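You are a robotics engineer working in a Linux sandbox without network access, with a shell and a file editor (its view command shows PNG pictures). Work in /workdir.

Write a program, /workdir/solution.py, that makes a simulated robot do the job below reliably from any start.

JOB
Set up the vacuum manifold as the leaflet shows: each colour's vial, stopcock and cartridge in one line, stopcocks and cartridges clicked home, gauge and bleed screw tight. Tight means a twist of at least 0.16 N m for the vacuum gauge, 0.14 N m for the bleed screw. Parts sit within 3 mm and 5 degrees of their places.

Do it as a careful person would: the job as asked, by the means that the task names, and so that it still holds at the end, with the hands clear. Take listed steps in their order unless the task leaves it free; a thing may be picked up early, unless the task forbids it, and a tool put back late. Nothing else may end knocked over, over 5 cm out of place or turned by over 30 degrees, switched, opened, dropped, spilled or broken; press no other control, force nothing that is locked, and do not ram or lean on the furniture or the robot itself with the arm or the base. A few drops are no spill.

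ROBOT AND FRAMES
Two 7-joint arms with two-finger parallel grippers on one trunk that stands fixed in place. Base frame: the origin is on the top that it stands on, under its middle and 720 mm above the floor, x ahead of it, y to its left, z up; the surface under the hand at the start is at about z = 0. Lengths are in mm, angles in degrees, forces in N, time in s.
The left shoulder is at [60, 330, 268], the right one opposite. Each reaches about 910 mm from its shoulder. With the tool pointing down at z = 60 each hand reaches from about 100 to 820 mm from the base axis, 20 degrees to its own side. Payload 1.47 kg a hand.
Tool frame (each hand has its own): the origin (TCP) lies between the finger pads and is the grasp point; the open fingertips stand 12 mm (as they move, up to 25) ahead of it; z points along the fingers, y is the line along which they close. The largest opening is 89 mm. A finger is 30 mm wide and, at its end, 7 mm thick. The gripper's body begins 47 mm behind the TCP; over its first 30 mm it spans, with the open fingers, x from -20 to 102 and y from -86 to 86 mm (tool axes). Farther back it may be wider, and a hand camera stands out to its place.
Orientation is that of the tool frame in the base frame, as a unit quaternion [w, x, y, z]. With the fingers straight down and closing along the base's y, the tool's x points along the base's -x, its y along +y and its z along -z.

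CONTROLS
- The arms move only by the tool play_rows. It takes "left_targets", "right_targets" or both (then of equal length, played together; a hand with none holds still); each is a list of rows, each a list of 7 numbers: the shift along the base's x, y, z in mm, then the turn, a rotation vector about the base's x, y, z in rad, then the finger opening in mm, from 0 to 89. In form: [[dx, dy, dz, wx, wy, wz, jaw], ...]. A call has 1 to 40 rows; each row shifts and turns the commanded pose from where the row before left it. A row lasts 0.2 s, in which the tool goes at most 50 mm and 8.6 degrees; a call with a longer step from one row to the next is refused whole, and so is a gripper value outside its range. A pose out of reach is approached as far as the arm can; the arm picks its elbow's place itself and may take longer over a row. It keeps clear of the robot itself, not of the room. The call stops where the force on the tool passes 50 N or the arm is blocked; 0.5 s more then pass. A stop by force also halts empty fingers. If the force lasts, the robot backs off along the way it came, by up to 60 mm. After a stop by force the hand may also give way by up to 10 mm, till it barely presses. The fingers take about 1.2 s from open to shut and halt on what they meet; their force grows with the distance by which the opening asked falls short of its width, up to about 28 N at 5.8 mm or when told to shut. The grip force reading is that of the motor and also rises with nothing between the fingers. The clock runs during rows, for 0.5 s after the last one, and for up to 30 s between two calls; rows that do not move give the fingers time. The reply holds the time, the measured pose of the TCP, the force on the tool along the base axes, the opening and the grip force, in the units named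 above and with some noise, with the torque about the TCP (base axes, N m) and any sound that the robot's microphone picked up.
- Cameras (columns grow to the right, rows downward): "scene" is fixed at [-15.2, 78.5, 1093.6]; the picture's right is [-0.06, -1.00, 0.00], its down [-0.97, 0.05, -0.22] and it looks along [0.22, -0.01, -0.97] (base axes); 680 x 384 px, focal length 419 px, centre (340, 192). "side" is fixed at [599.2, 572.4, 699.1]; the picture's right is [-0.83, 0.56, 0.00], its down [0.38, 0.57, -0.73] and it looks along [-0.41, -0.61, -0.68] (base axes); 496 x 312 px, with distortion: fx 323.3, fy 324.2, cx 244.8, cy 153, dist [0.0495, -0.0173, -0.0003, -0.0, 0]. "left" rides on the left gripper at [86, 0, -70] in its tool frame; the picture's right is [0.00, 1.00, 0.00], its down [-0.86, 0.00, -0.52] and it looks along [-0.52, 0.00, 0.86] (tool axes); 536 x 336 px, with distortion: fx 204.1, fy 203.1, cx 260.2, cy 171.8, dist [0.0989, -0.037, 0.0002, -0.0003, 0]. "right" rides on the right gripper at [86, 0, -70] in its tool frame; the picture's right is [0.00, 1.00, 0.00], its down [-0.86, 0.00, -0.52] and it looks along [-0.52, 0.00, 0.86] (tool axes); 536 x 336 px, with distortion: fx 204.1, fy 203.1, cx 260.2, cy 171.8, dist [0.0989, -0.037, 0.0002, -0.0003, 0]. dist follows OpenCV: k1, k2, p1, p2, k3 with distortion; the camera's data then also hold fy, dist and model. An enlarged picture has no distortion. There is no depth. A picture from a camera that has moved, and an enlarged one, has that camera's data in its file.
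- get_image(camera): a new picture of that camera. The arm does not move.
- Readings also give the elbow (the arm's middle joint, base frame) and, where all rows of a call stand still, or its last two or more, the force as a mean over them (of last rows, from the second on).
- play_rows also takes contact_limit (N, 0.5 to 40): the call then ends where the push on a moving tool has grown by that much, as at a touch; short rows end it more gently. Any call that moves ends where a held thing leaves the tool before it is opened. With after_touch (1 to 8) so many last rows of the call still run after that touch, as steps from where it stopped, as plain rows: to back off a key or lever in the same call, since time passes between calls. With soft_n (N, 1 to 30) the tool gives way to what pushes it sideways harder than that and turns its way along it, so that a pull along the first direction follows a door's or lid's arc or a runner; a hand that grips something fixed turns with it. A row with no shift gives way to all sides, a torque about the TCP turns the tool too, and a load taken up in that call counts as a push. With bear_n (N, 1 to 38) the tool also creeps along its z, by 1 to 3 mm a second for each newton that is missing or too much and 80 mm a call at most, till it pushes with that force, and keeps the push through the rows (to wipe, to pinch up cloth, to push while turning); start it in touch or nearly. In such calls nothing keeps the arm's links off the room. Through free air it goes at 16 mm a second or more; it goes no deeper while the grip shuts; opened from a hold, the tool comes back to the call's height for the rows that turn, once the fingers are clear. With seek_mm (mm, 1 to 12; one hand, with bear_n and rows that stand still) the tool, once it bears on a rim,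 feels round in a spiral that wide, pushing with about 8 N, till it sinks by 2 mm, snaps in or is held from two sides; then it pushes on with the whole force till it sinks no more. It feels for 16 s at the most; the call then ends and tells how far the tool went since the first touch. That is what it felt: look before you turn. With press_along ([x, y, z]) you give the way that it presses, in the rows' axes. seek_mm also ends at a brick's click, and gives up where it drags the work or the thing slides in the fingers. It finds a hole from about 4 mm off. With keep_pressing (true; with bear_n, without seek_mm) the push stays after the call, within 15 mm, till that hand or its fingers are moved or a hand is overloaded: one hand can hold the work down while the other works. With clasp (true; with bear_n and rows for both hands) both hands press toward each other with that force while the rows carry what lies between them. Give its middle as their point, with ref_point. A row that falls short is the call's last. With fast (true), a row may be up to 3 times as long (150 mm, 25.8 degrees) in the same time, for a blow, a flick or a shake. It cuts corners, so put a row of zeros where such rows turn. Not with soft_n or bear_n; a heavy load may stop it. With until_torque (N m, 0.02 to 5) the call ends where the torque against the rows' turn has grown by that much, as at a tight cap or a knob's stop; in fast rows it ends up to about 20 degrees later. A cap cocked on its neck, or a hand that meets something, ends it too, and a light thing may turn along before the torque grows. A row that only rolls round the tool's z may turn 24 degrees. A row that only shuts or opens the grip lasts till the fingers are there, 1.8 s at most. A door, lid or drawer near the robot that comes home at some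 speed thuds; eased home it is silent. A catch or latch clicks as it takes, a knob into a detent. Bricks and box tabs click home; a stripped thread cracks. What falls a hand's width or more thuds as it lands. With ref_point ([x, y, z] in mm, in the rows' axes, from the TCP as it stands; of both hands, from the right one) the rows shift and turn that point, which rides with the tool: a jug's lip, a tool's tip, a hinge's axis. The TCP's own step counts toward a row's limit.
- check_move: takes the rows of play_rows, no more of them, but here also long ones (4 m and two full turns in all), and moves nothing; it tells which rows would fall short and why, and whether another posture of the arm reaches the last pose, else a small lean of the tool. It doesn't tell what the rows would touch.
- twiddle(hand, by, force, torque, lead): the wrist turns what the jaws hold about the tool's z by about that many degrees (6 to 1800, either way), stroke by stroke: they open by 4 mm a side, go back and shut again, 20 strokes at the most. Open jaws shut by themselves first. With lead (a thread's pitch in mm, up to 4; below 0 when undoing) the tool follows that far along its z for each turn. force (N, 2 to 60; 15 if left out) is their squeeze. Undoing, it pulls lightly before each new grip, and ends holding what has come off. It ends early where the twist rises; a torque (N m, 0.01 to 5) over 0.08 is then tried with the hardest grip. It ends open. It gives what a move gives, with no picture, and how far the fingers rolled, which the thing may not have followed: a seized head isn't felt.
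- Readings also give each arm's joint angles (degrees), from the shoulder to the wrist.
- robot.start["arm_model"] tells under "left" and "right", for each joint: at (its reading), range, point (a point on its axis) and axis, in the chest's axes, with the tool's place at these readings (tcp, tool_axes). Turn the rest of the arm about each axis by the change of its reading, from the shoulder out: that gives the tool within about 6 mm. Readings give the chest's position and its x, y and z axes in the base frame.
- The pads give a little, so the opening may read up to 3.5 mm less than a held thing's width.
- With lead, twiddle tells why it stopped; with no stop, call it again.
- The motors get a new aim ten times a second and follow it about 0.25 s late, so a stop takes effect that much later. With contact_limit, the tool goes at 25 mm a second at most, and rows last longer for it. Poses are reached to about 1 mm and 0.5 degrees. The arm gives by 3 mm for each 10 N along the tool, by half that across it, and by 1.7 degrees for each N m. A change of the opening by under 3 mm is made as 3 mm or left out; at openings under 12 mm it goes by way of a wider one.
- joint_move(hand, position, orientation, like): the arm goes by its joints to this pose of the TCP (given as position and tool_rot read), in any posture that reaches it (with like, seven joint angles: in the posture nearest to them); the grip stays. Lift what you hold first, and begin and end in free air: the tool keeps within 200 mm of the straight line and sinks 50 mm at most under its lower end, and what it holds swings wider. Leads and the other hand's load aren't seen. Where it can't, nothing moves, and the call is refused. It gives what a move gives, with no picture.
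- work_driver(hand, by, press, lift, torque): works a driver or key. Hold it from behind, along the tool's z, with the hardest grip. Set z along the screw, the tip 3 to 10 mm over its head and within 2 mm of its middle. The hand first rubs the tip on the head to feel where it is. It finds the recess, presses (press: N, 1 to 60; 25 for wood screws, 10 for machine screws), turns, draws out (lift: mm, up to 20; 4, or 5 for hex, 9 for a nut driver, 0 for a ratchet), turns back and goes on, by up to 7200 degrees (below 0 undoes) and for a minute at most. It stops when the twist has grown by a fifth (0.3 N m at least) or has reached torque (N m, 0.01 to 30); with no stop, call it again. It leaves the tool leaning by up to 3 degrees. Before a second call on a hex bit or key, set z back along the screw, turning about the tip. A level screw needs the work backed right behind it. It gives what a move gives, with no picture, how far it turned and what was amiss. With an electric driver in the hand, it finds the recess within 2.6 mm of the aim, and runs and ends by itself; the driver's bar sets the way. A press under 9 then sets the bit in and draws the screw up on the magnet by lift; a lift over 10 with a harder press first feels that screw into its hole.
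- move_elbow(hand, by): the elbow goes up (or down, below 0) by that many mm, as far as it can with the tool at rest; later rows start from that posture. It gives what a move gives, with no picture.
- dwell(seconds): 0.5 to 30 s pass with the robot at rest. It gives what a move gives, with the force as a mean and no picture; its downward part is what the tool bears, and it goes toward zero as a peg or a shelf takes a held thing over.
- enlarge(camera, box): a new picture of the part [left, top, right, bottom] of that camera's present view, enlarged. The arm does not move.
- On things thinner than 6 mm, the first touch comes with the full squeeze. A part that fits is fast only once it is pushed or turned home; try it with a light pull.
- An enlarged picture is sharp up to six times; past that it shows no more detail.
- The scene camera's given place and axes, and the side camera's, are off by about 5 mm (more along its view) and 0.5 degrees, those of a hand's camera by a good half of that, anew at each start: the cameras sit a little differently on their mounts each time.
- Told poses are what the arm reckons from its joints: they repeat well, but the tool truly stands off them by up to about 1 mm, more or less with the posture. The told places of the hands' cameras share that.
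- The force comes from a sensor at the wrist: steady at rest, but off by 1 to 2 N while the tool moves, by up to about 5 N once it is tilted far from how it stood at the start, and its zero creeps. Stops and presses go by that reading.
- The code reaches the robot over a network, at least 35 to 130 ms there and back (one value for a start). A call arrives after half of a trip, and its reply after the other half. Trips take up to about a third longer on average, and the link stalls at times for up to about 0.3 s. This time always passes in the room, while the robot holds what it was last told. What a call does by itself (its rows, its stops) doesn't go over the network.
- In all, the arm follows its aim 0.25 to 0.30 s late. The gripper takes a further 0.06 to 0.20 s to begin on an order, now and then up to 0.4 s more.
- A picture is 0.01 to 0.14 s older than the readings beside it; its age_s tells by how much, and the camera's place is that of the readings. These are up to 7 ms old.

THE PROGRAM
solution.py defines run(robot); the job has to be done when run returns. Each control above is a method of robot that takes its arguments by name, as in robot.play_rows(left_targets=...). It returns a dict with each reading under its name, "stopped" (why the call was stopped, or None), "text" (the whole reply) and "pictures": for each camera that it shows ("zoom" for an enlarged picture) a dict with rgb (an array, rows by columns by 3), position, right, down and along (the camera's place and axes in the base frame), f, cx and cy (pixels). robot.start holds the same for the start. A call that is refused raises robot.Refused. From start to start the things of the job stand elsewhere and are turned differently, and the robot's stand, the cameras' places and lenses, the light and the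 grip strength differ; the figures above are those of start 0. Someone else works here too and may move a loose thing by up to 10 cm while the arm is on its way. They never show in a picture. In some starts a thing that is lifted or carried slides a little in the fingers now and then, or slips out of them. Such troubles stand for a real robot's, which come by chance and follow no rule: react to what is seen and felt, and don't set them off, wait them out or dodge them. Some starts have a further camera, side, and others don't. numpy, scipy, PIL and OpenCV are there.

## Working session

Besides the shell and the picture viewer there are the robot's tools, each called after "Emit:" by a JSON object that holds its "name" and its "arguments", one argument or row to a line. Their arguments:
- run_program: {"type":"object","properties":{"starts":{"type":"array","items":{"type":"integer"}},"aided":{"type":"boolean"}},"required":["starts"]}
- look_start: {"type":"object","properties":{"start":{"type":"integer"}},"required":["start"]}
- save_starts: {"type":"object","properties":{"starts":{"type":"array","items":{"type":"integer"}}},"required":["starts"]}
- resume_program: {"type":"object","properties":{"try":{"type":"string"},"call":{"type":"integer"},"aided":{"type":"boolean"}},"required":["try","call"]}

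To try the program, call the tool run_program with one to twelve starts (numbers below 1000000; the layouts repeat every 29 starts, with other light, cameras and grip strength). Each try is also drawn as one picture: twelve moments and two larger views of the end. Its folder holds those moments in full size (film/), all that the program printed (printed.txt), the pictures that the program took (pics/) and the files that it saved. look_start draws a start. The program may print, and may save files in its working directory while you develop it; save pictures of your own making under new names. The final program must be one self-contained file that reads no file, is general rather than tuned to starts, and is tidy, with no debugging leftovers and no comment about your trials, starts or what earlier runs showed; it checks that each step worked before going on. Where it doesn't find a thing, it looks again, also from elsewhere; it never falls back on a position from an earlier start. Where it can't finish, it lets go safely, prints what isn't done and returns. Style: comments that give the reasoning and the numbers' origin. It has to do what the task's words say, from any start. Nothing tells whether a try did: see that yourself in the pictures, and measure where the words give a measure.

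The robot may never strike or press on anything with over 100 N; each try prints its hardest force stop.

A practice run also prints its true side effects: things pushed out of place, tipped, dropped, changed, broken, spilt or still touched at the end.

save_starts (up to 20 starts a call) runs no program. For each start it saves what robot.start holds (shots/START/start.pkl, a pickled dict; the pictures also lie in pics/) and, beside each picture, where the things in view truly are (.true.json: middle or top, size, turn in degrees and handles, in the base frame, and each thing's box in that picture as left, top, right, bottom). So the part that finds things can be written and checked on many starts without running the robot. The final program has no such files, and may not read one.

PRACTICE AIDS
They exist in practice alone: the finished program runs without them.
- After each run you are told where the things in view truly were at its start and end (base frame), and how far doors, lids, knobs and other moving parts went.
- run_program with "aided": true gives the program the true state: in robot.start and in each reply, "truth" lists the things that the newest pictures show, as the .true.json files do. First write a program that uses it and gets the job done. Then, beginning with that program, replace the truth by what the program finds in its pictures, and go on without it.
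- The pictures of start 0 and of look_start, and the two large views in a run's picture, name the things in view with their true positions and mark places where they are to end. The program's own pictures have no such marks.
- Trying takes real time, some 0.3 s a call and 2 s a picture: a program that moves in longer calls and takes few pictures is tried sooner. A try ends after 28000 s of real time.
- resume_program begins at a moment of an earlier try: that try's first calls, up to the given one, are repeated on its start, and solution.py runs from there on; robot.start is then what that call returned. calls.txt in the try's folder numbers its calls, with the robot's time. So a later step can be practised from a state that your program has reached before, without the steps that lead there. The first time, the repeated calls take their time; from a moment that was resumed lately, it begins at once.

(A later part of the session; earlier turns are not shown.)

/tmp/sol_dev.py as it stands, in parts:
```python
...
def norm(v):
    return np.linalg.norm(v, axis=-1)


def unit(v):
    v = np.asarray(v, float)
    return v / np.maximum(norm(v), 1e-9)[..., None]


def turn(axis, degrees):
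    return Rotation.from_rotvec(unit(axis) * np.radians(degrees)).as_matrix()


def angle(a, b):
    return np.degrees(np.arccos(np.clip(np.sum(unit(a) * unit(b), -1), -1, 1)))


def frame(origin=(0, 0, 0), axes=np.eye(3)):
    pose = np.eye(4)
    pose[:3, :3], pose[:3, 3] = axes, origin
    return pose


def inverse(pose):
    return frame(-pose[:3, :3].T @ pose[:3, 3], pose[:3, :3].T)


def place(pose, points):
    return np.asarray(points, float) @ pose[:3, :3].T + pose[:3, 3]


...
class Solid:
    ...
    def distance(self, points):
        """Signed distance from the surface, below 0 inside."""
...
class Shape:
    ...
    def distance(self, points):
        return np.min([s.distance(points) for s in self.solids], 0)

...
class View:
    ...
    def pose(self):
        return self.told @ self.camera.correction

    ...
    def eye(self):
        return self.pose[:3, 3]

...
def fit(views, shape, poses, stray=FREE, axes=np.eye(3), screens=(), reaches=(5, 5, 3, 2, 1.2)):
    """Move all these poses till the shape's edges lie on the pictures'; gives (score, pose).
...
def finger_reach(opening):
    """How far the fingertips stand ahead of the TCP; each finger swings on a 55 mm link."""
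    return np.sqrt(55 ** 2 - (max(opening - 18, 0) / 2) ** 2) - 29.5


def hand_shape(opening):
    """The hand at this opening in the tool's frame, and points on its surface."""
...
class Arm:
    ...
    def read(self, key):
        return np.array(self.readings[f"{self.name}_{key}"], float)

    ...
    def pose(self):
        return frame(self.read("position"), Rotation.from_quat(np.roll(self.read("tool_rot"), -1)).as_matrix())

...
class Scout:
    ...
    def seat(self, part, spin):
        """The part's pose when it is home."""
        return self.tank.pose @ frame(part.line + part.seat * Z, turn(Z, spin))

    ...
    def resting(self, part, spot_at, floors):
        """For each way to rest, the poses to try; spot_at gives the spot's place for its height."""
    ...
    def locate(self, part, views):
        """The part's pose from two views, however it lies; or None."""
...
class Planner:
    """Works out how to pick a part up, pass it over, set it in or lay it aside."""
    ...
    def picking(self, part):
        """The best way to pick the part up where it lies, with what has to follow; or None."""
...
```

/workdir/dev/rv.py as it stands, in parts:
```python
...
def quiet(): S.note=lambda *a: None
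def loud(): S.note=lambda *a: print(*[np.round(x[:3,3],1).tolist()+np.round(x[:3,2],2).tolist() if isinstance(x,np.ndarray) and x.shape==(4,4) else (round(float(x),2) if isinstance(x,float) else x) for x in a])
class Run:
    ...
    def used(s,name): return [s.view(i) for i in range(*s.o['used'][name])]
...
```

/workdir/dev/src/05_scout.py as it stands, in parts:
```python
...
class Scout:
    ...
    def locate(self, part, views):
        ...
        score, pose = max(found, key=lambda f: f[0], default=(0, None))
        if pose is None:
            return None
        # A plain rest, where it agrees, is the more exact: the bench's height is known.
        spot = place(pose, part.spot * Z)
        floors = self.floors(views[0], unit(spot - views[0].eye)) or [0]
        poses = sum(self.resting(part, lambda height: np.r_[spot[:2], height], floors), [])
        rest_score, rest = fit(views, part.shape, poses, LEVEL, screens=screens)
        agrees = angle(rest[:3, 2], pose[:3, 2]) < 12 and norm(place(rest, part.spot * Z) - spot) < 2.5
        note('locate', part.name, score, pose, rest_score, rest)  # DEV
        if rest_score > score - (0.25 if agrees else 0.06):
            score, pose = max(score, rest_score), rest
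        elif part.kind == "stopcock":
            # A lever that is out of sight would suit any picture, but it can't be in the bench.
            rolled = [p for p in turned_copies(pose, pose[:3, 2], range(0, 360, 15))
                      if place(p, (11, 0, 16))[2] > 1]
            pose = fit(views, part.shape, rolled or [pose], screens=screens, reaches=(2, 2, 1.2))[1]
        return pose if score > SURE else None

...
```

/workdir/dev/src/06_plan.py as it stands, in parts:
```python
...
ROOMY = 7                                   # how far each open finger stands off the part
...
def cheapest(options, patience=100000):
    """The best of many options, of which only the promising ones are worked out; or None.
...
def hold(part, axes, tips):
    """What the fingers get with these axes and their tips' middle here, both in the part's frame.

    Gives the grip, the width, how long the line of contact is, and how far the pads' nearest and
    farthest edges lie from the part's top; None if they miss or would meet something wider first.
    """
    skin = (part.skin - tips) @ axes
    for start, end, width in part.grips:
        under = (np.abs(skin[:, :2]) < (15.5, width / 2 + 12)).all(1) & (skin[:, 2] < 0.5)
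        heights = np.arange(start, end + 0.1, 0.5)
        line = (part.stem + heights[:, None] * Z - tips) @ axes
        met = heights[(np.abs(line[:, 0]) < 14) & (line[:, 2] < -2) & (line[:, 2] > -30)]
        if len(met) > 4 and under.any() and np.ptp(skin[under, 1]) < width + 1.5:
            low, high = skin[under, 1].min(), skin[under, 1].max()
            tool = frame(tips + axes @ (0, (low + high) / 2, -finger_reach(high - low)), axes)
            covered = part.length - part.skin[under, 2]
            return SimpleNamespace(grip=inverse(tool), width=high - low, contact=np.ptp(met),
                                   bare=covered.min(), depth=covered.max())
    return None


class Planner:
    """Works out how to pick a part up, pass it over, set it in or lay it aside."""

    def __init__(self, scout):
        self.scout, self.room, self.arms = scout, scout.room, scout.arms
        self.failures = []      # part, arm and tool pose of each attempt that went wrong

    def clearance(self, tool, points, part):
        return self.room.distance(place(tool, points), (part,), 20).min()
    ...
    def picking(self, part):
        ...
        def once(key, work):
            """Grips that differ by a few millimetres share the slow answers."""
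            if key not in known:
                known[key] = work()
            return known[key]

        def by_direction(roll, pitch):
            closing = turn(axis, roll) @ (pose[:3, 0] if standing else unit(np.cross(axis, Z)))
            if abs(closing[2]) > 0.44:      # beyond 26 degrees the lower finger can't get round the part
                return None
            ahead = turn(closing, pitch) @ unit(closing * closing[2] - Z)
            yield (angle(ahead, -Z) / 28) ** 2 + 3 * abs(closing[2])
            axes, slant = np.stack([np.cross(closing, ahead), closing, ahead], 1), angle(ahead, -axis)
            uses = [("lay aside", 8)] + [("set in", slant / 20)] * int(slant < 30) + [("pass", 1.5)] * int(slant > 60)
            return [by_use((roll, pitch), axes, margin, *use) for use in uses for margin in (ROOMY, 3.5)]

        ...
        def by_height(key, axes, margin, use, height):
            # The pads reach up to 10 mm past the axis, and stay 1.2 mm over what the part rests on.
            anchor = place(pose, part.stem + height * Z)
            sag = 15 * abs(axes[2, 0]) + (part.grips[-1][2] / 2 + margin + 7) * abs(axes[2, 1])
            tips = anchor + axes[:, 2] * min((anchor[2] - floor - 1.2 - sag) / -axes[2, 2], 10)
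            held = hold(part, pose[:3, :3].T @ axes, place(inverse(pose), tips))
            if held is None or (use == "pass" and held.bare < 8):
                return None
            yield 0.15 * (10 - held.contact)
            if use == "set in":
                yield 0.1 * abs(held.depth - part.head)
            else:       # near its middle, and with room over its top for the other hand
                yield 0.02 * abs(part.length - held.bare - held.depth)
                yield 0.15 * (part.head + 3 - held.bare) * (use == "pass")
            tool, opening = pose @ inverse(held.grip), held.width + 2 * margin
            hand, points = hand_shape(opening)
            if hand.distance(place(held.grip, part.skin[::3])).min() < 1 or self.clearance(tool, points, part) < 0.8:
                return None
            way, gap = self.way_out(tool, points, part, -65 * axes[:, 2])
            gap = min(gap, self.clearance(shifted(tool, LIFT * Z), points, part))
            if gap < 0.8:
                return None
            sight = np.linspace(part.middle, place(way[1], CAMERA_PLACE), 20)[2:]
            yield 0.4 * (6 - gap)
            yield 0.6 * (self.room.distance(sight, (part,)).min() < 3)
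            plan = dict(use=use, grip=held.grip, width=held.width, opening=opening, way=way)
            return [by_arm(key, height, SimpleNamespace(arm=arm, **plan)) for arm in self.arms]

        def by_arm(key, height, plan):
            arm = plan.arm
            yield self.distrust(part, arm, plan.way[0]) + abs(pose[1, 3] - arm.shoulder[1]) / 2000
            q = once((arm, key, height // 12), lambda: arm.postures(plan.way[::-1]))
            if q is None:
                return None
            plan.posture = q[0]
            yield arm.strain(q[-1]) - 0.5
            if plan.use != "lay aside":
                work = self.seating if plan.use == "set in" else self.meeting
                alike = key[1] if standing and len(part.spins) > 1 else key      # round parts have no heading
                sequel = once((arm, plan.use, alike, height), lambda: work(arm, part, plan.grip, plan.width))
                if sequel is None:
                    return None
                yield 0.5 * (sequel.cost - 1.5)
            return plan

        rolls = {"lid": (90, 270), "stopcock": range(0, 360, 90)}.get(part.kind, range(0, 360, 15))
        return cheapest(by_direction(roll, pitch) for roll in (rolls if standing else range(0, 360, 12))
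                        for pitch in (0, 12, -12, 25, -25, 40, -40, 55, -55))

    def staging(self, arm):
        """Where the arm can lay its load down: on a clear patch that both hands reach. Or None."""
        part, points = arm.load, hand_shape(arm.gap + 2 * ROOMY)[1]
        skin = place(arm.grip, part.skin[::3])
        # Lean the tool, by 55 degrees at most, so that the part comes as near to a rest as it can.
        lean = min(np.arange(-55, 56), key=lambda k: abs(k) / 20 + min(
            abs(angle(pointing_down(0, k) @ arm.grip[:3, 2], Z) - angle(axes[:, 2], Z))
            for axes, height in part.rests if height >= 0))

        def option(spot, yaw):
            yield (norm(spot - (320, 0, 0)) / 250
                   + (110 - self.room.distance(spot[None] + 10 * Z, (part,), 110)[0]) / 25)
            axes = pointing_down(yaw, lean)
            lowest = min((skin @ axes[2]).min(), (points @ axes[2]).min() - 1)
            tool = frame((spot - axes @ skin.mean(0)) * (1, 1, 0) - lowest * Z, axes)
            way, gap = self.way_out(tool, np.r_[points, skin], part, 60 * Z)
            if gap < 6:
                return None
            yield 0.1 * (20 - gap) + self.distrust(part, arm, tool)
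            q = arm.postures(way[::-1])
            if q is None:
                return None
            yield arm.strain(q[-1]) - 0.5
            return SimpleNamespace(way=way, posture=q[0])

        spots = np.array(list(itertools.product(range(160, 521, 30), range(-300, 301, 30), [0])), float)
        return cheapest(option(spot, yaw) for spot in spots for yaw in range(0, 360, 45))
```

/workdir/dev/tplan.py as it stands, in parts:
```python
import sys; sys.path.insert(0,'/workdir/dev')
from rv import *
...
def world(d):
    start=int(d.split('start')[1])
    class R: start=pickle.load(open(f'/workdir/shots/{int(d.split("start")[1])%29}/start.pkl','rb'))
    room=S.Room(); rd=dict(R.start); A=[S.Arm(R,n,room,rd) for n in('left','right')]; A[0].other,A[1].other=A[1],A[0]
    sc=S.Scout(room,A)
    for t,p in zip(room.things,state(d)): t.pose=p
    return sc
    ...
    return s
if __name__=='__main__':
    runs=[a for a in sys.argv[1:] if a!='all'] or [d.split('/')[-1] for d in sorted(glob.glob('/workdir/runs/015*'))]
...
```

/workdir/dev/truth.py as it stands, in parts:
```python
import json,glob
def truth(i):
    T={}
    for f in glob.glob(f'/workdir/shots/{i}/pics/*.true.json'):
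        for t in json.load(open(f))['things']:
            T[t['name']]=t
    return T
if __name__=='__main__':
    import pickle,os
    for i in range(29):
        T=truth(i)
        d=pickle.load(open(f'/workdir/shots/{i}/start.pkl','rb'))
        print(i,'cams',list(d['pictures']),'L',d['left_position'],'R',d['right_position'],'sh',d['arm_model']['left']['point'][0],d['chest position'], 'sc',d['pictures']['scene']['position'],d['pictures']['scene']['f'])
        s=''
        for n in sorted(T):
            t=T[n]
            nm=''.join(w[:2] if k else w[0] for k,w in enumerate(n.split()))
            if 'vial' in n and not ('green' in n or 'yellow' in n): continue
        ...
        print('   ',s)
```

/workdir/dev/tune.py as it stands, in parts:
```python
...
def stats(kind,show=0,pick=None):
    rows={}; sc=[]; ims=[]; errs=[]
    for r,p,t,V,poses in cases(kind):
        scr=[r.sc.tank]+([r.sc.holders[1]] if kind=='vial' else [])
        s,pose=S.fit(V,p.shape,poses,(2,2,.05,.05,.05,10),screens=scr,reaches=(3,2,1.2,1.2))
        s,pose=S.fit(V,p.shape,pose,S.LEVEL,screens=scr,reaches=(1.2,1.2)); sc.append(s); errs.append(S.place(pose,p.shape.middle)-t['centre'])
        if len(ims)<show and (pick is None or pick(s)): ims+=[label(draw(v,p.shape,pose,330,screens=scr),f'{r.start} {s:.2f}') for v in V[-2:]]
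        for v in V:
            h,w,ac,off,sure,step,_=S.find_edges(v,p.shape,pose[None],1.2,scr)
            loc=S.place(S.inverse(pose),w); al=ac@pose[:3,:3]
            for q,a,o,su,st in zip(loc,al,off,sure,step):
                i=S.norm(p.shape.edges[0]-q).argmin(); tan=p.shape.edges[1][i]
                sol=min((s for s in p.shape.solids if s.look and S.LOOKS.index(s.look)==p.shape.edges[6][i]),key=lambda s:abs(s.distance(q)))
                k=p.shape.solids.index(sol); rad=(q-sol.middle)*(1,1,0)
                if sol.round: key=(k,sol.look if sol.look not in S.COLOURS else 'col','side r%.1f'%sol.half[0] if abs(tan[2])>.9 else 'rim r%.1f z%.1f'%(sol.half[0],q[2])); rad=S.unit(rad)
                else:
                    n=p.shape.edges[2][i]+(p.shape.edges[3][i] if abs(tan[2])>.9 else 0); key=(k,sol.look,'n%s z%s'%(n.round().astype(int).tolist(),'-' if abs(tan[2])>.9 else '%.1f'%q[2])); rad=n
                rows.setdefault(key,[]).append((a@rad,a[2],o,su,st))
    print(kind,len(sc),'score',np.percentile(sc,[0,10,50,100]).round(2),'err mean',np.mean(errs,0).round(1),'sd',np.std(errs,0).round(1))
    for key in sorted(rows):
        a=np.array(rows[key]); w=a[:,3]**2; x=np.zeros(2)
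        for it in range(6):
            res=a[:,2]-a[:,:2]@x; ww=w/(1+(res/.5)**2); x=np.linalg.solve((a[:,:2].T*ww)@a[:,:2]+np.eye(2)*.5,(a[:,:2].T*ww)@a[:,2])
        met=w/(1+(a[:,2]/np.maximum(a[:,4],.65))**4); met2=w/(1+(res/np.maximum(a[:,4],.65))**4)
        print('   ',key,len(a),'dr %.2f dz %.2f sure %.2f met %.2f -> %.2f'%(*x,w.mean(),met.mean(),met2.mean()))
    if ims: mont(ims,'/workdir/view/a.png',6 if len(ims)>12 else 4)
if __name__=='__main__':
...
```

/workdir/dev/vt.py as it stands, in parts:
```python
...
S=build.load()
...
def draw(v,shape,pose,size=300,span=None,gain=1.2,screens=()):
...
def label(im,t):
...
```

```bash
cd /workdir && cat > dev/topview.py <<'E'
import sys; sys.path.insert(0,'/workdir/dev')
from tplan import *
def top(sc,c,span=240,px=360,plan=None):
    g=np.linspace(span/2,-span/2,px); im=np.full((px,px,3),235,np.uint8)
    P=np.stack([*np.meshgrid(c[0]+g,c[1]+g,indexing='ij'),np.zeros((px,px))],-1)
    for z in (3,8,14,22,40,70,90,100,120,160,220):
        for t in sc.room.things:
            if t.pose is None or S.norm((t.middle-c)[:2])>t.shape.radius+span: continue
            col={'red':(60,60,220),'yellow':(40,200,220),'green':(60,170,60),'blue':(220,100,40)}.get(getattr(t,'colour',None),(int(200-z*.7),)*3)
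            im[t.distance(P+z*S.Z)<0]=col
    if plan is not None:
        for q in S.place(plan.way[0],S.hand_shape(plan.opening)[1]):
            if q[2]<130: cv2.circle(im,(int((c[1]-q[1])/span*px+px/2),int((c[0]-q[0])/span*px+px/2)),1,(200,0,int(255-q[2]*1.9)),-1)
    return im
if __name__=='__main__':
    ims=[]; quiet()
    for a in sys.argv[1:]:
        d,n=a.split(':'); sc=world(d); p=[p for p in sc.parts if p.name.replace(' ','')==n][0]
        P=sc.parts
        for group in (P[:4],[sc.lid],P[12:],P[4:8],P[8:12]):
            if p in group: break
            for q in group: q.pose=sc.seat(q,q.spins[0]); sc.home.add(q)
        print(a,p.pose[:3].round(2).tolist()); ims.append(label(top(sc,p.middle,plan=S.Planner(sc).picking(p)),a))
    while len(ims)%4: ims.append(ims[0]*0)
    cv2.imwrite('/workdir/view/a.png',np.vstack([np.hstack(ims[i:i+4]) for i in range(0,len(ims),4)]))
E
OMP_NUM_THREADS=1 python dev/topview.py 015_start32:redstopcock 015_start32:bluestopcock 015_start41:yellowstopcock 015_start41:bluestopcock; python - <<'E'
import sys; sys.path.insert(0,'/workdir/dev')
from truth import truth
print(truth(3).get('red stopcock'))
E
```

```text
015_start32:redstopcock [[0.92, -0.39, -0.03, 493.1], [0.01, -0.06, 1.0, -262.88], [-0.39, -0.92, -0.05, 4.47]]
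015_start32:bluestopcock [[-0.87, 0.32, -0.37, 401.19], [0.35, -0.13, -0.93, -35.75], [-0.34, -0.94, 0.0, 6.5]]
015_start41:yellowstopcock [[-0.86, 0.31, -0.4, 356.23], [0.38, -0.14, -0.91, -178.32], [-0.34, -0.94, 0.0, 6.49]]
015_start41:bluestopcock [[-0.51, 0.19, -0.84, 104.78], [0.79, -0.29, -0.55, -406.69], [-0.34, -0.94, 0.0, 6.49]]
{'name': 'red stopcock', 'centre': [496.0, -249.0, 5.0], 'size': [13.0, 18.0, 28.0], 'yaw': -177.0, 'tilt': 90, 'foot_top_z': [-4.0, 15.0], 'box': [67, 160, 86, 168]}
```

View /workdir/view/a.png

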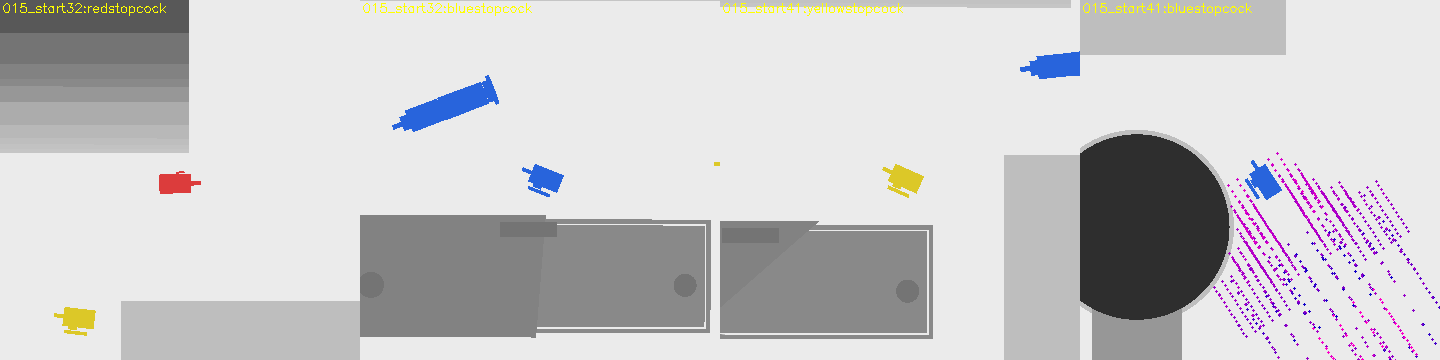

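```bash
cd /workdir && cat > /tmp/t1.py <<'E'
import sys; sys.path.insert(0,'/workdir/dev')
from rv import *
r=Run('015_start32'); loud(); n='red stopcock'; p=r.P[n]; U=r.used(n); pose=r.sc.locate(p,U[:2])
rest=S.fit(U[:2],p.shape,sum(r.sc.resting(p,lambda h:np.r_[S.place(pose,16.5*S.Z)[:2],h],[0]),[]),S.LEVEL)[1]
print([v.eye.round() for v in U],[v.camera.arm.name for v in U])
cv2.imwrite('/workdir/view/a.png',np.vstack([np.hstack([draw(v,p.shape,q,300,70) for v in U]) for q in (pose,rest)]))
E
python /tmp/t1.py
```

```text
locate red stopcock 0.83 [493.1, -262.9, 4.4, -0.03, 1.0, -0.04] 0.5 [492.1, -263.5, 6.5, -0.0, 1.0, -0.0]
[array([ 386., -272.,  239.]), array([ 494., -384.,  225.]), array([ 434., -310.,  166.])] ['right', 'right', 'right']
```

View /workdir/view/a.png

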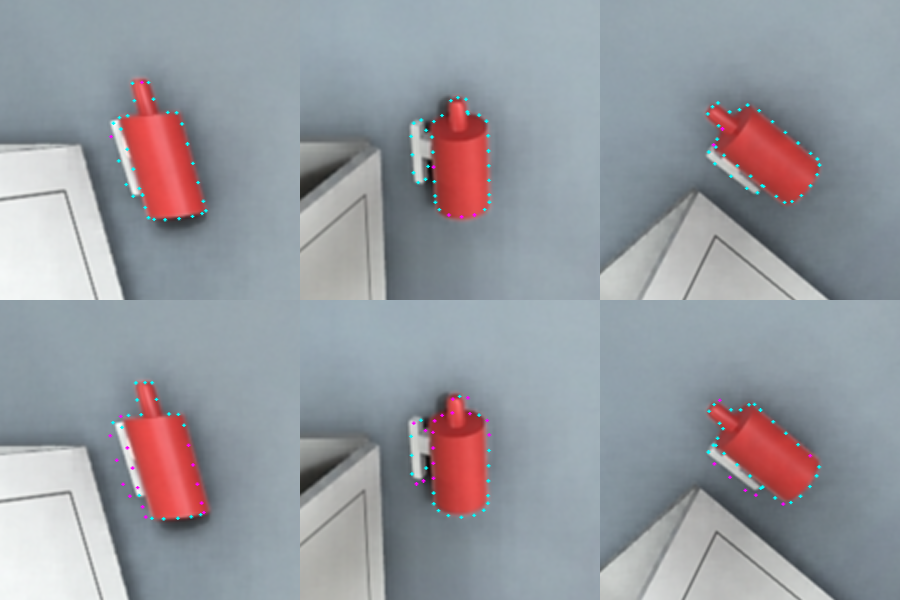

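```bash
cd /workdir && python - <<'E'
s=open('dev/src/05_scout.py').read()
s=s.replace("norm(place(rest, part.spot * Z) - spot) < 2.5\n","norm(place(rest, part.spot * Z) - spot) < 3.5\n")
s=s.replace("if rest_score > score - (0.25 if agrees else 0.06):","if agrees or rest_score > score - 0.06:")
open('dev/src/05_scout.py','w').write(s)
s=open('dev/src/06_plan.py').read()
a=s.index('    skin = (part.skin - tips) @ axes'); b=s.index('class Planner:')
s=s[:a]+'''    skin, endwise = (part.skin - tips) @ axes, abs(axes[2, 1]) > 0.9
    for start, end, width in [(0, part.length, part.length)] if endwise else part.grips:
        under = (np.abs(skin[:, :2]) < (15.5, width / 2 + 12)).all(1) & (skin[:, 2] < 0.5)
        heights = np.arange(start, end + 0.1, 0.5)
        line = (part.stem + heights[:, None] * Z - tips) @ axes
        inside = np.min([16 - np.abs(line[:, 0]), -line[:, 2], 32 + line[:, 2]], 0)     # the pad's edges
        met = heights[inside > 2]
        if len(met) > 4 and under.any() and np.ptp(skin[under, 1]) < width + 1.5:
            low, high = skin[under, 1].min(), skin[under, 1].max()
            tool = frame(tips + axes @ (0, (low + high) / 2, -finger_reach(high - low)), axes)
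            return SimpleNamespace(grip=inverse(tool), width=high - low,
                                   contact=inside.max() if endwise else np.ptp(met),
                                   bare=part.length - part.skin[under, 2].max(), depth=part.length - met[0] + 2)
    return None


'''+s[b:]
a=s.index('        def by_direction(roll, pitch):'); b=s.index('            held = hold(part, pose[:3, :3].T @ axes')
s=s[:a]+'''        def by_direction(key, closing):
            if abs(closing[2]) > 0.44:      # beyond 26 degrees the lower finger can't get round the part
                return None
            ahead = turn(closing, key[1]) @ unit(closing * closing[2] - Z)
            yield (angle(ahead, -Z) / 28) ** 2 + 3 * abs(closing[2])
            axes, slant = np.stack([np.cross(closing, ahead), closing, ahead], 1), angle(ahead, -axis)
            uses = [("lay aside", 8)]
            if abs(closing @ axis) < 0.5:
                uses += [("set in", slant / 20)] * int(slant < 30) + [("pass", 1.5)] * int(slant > 60)
            return [by_use(key, axes, margin, *use) for use in uses for margin in (ROOMY, 3.5)]

        def by_use(key, axes, margin, use, cost):
            yield cost + 0.2 * (ROOMY - margin)
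            # The pads' middle is tried along the axis; held end to end, across it.
            if abs(axes[:, 1] @ axis) < 0.5:
                along, width, steps = axis, part.grips[-1][2], np.arange(-1, 1, 0.05) * (part.length / 2 + 14)
            else:
                along, width, steps = unit(np.cross(axis, Z)), part.length, range(-14, 15, 2)
            return [by_place(key, axes, margin, use, width, step, along) for step in steps]

        def by_place(key, axes, margin, use, width, step, along):
            # The pads reach up to 10 mm past the axis, and stay 1.2 mm over what the part rests on.
            anchor = place(pose, part.stem + part.length / 2 * Z) + step * along
            sag = 15 * abs(axes[2, 0]) + (width / 2 + margin + 7) * abs(axes[2, 1])
            tips = anchor + axes[:, 2] * min((anchor[2] - floor - 1.2 - sag) / -axes[2, 2], 10)
'''+s[b:]
s=s.replace("return [by_arm(key, height, SimpleNamespace","return [by_arm(key, step, SimpleNamespace")
s=s.replace("def by_arm(key, height, plan):","def by_arm(key, step, plan):").replace("once((arm, key, height // 12)","once((arm, key, step // 12)").replace("once((arm, plan.use, alike, height)","once((arm, plan.use, alike, step)")
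a=s.index('        rolls = {"lid"'); b=s.index('    def staging(self, arm):')
s=s[:a]+'''        if standing:
            rolls = {"lid": (90, 270), "stopcock": range(0, 360, 90)}.get(part.kind, range(0, 360, 15))
            closings = [turn(axis, roll) @ pose[:3, 0] for roll in rolls]
        else:       # across the axis or, where the hand has no room for that, from end to end
            closings = [turn(axis, roll) @ unit(np.cross(axis, Z)) for roll in range(0, 360, 9)] + [axis, -axis]
        return cheapest(by_direction((k, pitch), closing) for k, closing in enumerate(closings)
                        for pitch in (0, 12, -12, 25, -25, 40, -40, 55, -55))

'''+s[b:]
s=s.replace("tool, opening = pose @ inverse(held.grip), held.width + 2 * margin","tool, opening = pose @ inverse(held.grip), min(held.width + 2 * margin, 88)")
open('dev/src/06_plan.py','w').write(s)
E
rm -f /tmp/state_*; OMP_NUM_THREADS=1 timeout 570 python dev/tplan.py
```

```text
015_start32 (layout 3) tank [329. -40.]
   red stopcock     [ 495. -249.    6.] r pass      cost 5.2 tilt 9 slope -9 z 29.6 w 15.6/23 top [-30.8   1.3  23.2] up 0 0.6s
   yellow stopcock  [ 401. -178.    6.] r pass      cost 6.3 tilt 25 slope -0 z 30.7 w 18.1/25 top [-29.2   2.6  13. ] up 36 1.1s
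   blue stopcock    [394. -48.   6.] r lay aside cost 14.0 tilt 40 slope -0 z 30.2 w 27.6/35 top [ -9.2 -13.8  23.3] up 0 7.3s
   yellow cartridge [ 236. -109.    9.] l pass      cost 5.5 tilt 15 slope 9 z 32.2 w 16.2/23 top [-35.3  -0.   14.8] up 0 7.9s
   green cartridge  [ 271. -403.   14.] r pass      cost 3.6 tilt 21 slope -18 z 35.4 w 16.2/30 top [36.5 -0.  22.5] up 0 6.3s
015_start41 (layout 12) tank [280. -90.]
   bleed screw      [375. -89.  15.] r set in    cost 0.9 tilt 0 slope 0 z 43.5 w 23.6/38 top [-0.  -0.  13.5] up 0 9.4s
   yellow stopcock  [ 348. -190.    6.] r lay aside cost 9.4 tilt 0 slope 0 z 26.5 w 27.6/42 top [-10.   13.8  20. ] up 36 2.7s
   blue stopcock    [  92. -412.    6.] r lay aside cost 11.4 tilt 40 slope 0 z 30.2 w 27.6/42 top [10.7 13.8 22. ] up 0 2.7s
   yellow cartridge [185. -23.   9.] l pass      cost 4.3 tilt 15 slope -9 z 32.2 w 16.2/23 top [-36.  -0.  30.] up 0 6.7s
015_start44 (layout 15) tank [330. 310.]
   vacuum gauge     [122. 100.  18.] l set in    cost 1.7 tilt 0 slope -0 z 47.5 w 39.8/54 top [-0.   0.  10.5] up 0 53.5s
   red stopcock     [265. 383.   6.] NONE 6.7s
   yellow cartridge [432. 392.   9.] l lay aside cost 8.1 tilt 0 slope 0 z 26.7 w 16.1/30 top [36.5  0.  16.1] up 0 119.8s
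015_start46 (layout 17) tank [331. 210.]
   green stopcock   [261. 110.   6.] r lay aside cost 9.7 tilt 25 slope -0 z 30.7 w 18.1/32 top [15.2 -2.6 19.6] up 0 3.5s
   red cartridge    [354.  58.   9.] l lay aside cost 11.0 tilt 25 slope -3 z 26.4 w 72.6/87 top [  9.1 -36.3  15.1] up 0 13.3s
015_start48 (layout 19) tank [330. -40.]
   red stopcock     [ 486. -213.    6.] r pass      cost 4.3 tilt 9 slope 9 z 29.6 w 15.6/23 top [23.8 -1.3 23.2] up 0 0.9s
015_start51 (layout 22) tank [330. 110.]
   yellow vial      [177. 412.  42.] l set in    cost 2.1 tilt 25 slope 0 z 86.6 w 16.6/31 top [-2.7 -0.   9.7] up 0 18.2s
   blue vial        [213. 441.  42.] l set in    cost 1.5 tilt 12 slope 0 z 87.8 w 16.6/31 top [-1.3  0.   9.2] up 0 9.4s
   manifold lid     [369. 301.  19.] l set in    cost 3.3 tilt 25 slope -0 z 46.2 w 10.0/24 top [ -2.5 -31.   10.2] up 0 1.0s
   yellow stopcock  [380. 228.   6.] NONE 6.3s
015_start52 (layout 23) tank [280.  10.]
   yellow vial      [204. 391.  42.] r set in    cost 1.2 tilt 12 slope 0 z 87.8 w 16.6/31 top [ 1.3 -0.   9.2] up 0 6.9s
   blue vial        [249. 377.  42.] l set in    cost 1.2 tilt 12 slope -0 z 87.8 w 16.6/31 top [-1.3  0.   9.2] up 0 7.4s
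   vacuum gauge     [ 180. -341.   18.] l lay aside cost 8.8 tilt 12 slope 0 z 28.2 w 39.8/54 top [10.6  0.  -6.7] up 0 79.7s
   red stopcock     [ 318. -146.    6.] NONE 7.8s
   blue stopcock    [ 166. -204.   12.] l pass      cost 7.0 tilt 42 slope 16 z 36.2 w 18.2/32 top [-26.2  -2.6  19.8] up 144 6.2s
   yellow cartridge [353. -97.   9.] r pass      cost 6.6 tilt 26 slope 9 z 33.6 w 16.2/23 top [-32.3   0.   10.6] up 0 7.2s
015_start55 (layout 26) tank [330. 209.]
   bleed screw      [197. 225.  15.] r set in    cost 0.4 tilt 0 slope -0 z 43.5 w 23.6/38 top [ 0.  -0.  13.5] up 144 14.8s
   red stopcock     [214. -59.   6.] r lay aside cost 10.2 tilt 0 slope -0 z 26.5 w 27.6/42 top [-12.   13.8  20. ] up 0 2.9s
   blue cartridge   [425. -76.   9.] r lay aside cost 9.5 tilt 3 slope 3 z 21.8 w 72.6/87 top [14.  36.3 12.9] up 0 9.1s
015_start56 (layout 27) tank [329.  61.]
   red stopcock     [ 383. -299.    6.] r lay aside cost 8.9 tilt 0 slope 0 z 26.7 w 18.1/32 top [-7.  -2.6 20.2] up 0 2.1s
   yellow stopcock  [394. -46.   6.] r lay aside cost 11.8 tilt 25 slope -0 z 30.7 w 18.1/32 top [10.2 -2.6 31.4] up 0 6.0s
015_start57 (layout 28) tank [330. 110.]
   red vial         [265. 457.  42.] l set in    cost 0.9 tilt 12 slope 0 z 87.8 w 16.6/31 top [-1.3  0.   9.2] up 0 7.1s
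   yellow vial      [174. 448.  42.] l set in    cost 2.1 tilt 25 slope -0 z 86.6 w 16.6/31 top [-2.7  0.   9.7] up 0 17.3s
   blue vial        [219. 449.  42.] l set in    cost 1.0 tilt 12 slope -0 z 87.8 w 16.6/31 top [-1.3 -0.   9.2] up 0 7.4s
   blue stopcock    [425. -70.   6.] r lay aside cost 8.9 tilt 0 slope 0 z 26.5 w 27.6/42 top [ 10.  -13.8  20. ] up 0 1.3s
```

```bash
cd /workdir && sed -i 's/for z in (3,8,14,22,40,70,90,100,120,160,220)/for z in (3,8,14,22,40,70,90,98,120,160,220)/' dev/topview.py && OMP_NUM_THREADS=1 timeout 570 python dev/topview.py 015_start44:redstopcock 015_start51:yellowstopcock 015_start52:redstopcock 015_start52:vacuumgauge 015_start46:greenstopcock 015_start55:redstopcock 015_start56:redstopcock 015_start46:redcartridge
```

```text
015_start44:redstopcock [[0.45, -0.16, 0.88, 251.61], [-0.83, 0.3, 0.48, 378.69], [-0.34, -0.94, -0.0, 6.5]]
015_start51:yellowstopcock [[-0.92, 0.33, -0.22, 385.94], [0.2, -0.07, -0.98, 240.91], [-0.34, -0.94, -0.0, 6.5]]
015_start52:redstopcock [[-0.69, -0.25, 0.68, 310.14], [0.64, 0.23, 0.73, -158.54], [-0.34, 0.94, -0.0, 6.49]]
015_start52:vacuumgauge [[0.96, 0.29, 0.0, 180.04], [-0.29, 0.96, -0.0, -341.1], [-0.0, 0.0, 1.0, -0.01]]
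015_start46:greenstopcock [[0.48, -0.17, -0.86, 272.05], [0.81, -0.3, 0.51, 100.25], [-0.34, -0.94, -0.0, 6.49]]
015_start55:redstopcock [[0.92, -0.34, -0.19, 214.09], [0.18, -0.07, 0.98, -73.61], [-0.34, -0.94, -0.0, 6.5]]
015_start56:redstopcock [[-0.74, 0.27, -0.62, 393.53], [0.59, -0.21, -0.78, -289.57], [-0.34, -0.94, -0.0, 6.49]]
015_start46:redcartridge [[0.11, -0.05, 0.99, 317.85], [0.99, 0.0, -0.11, 61.51], [-0.0, 1.0, 0.05, 7.19]]
```

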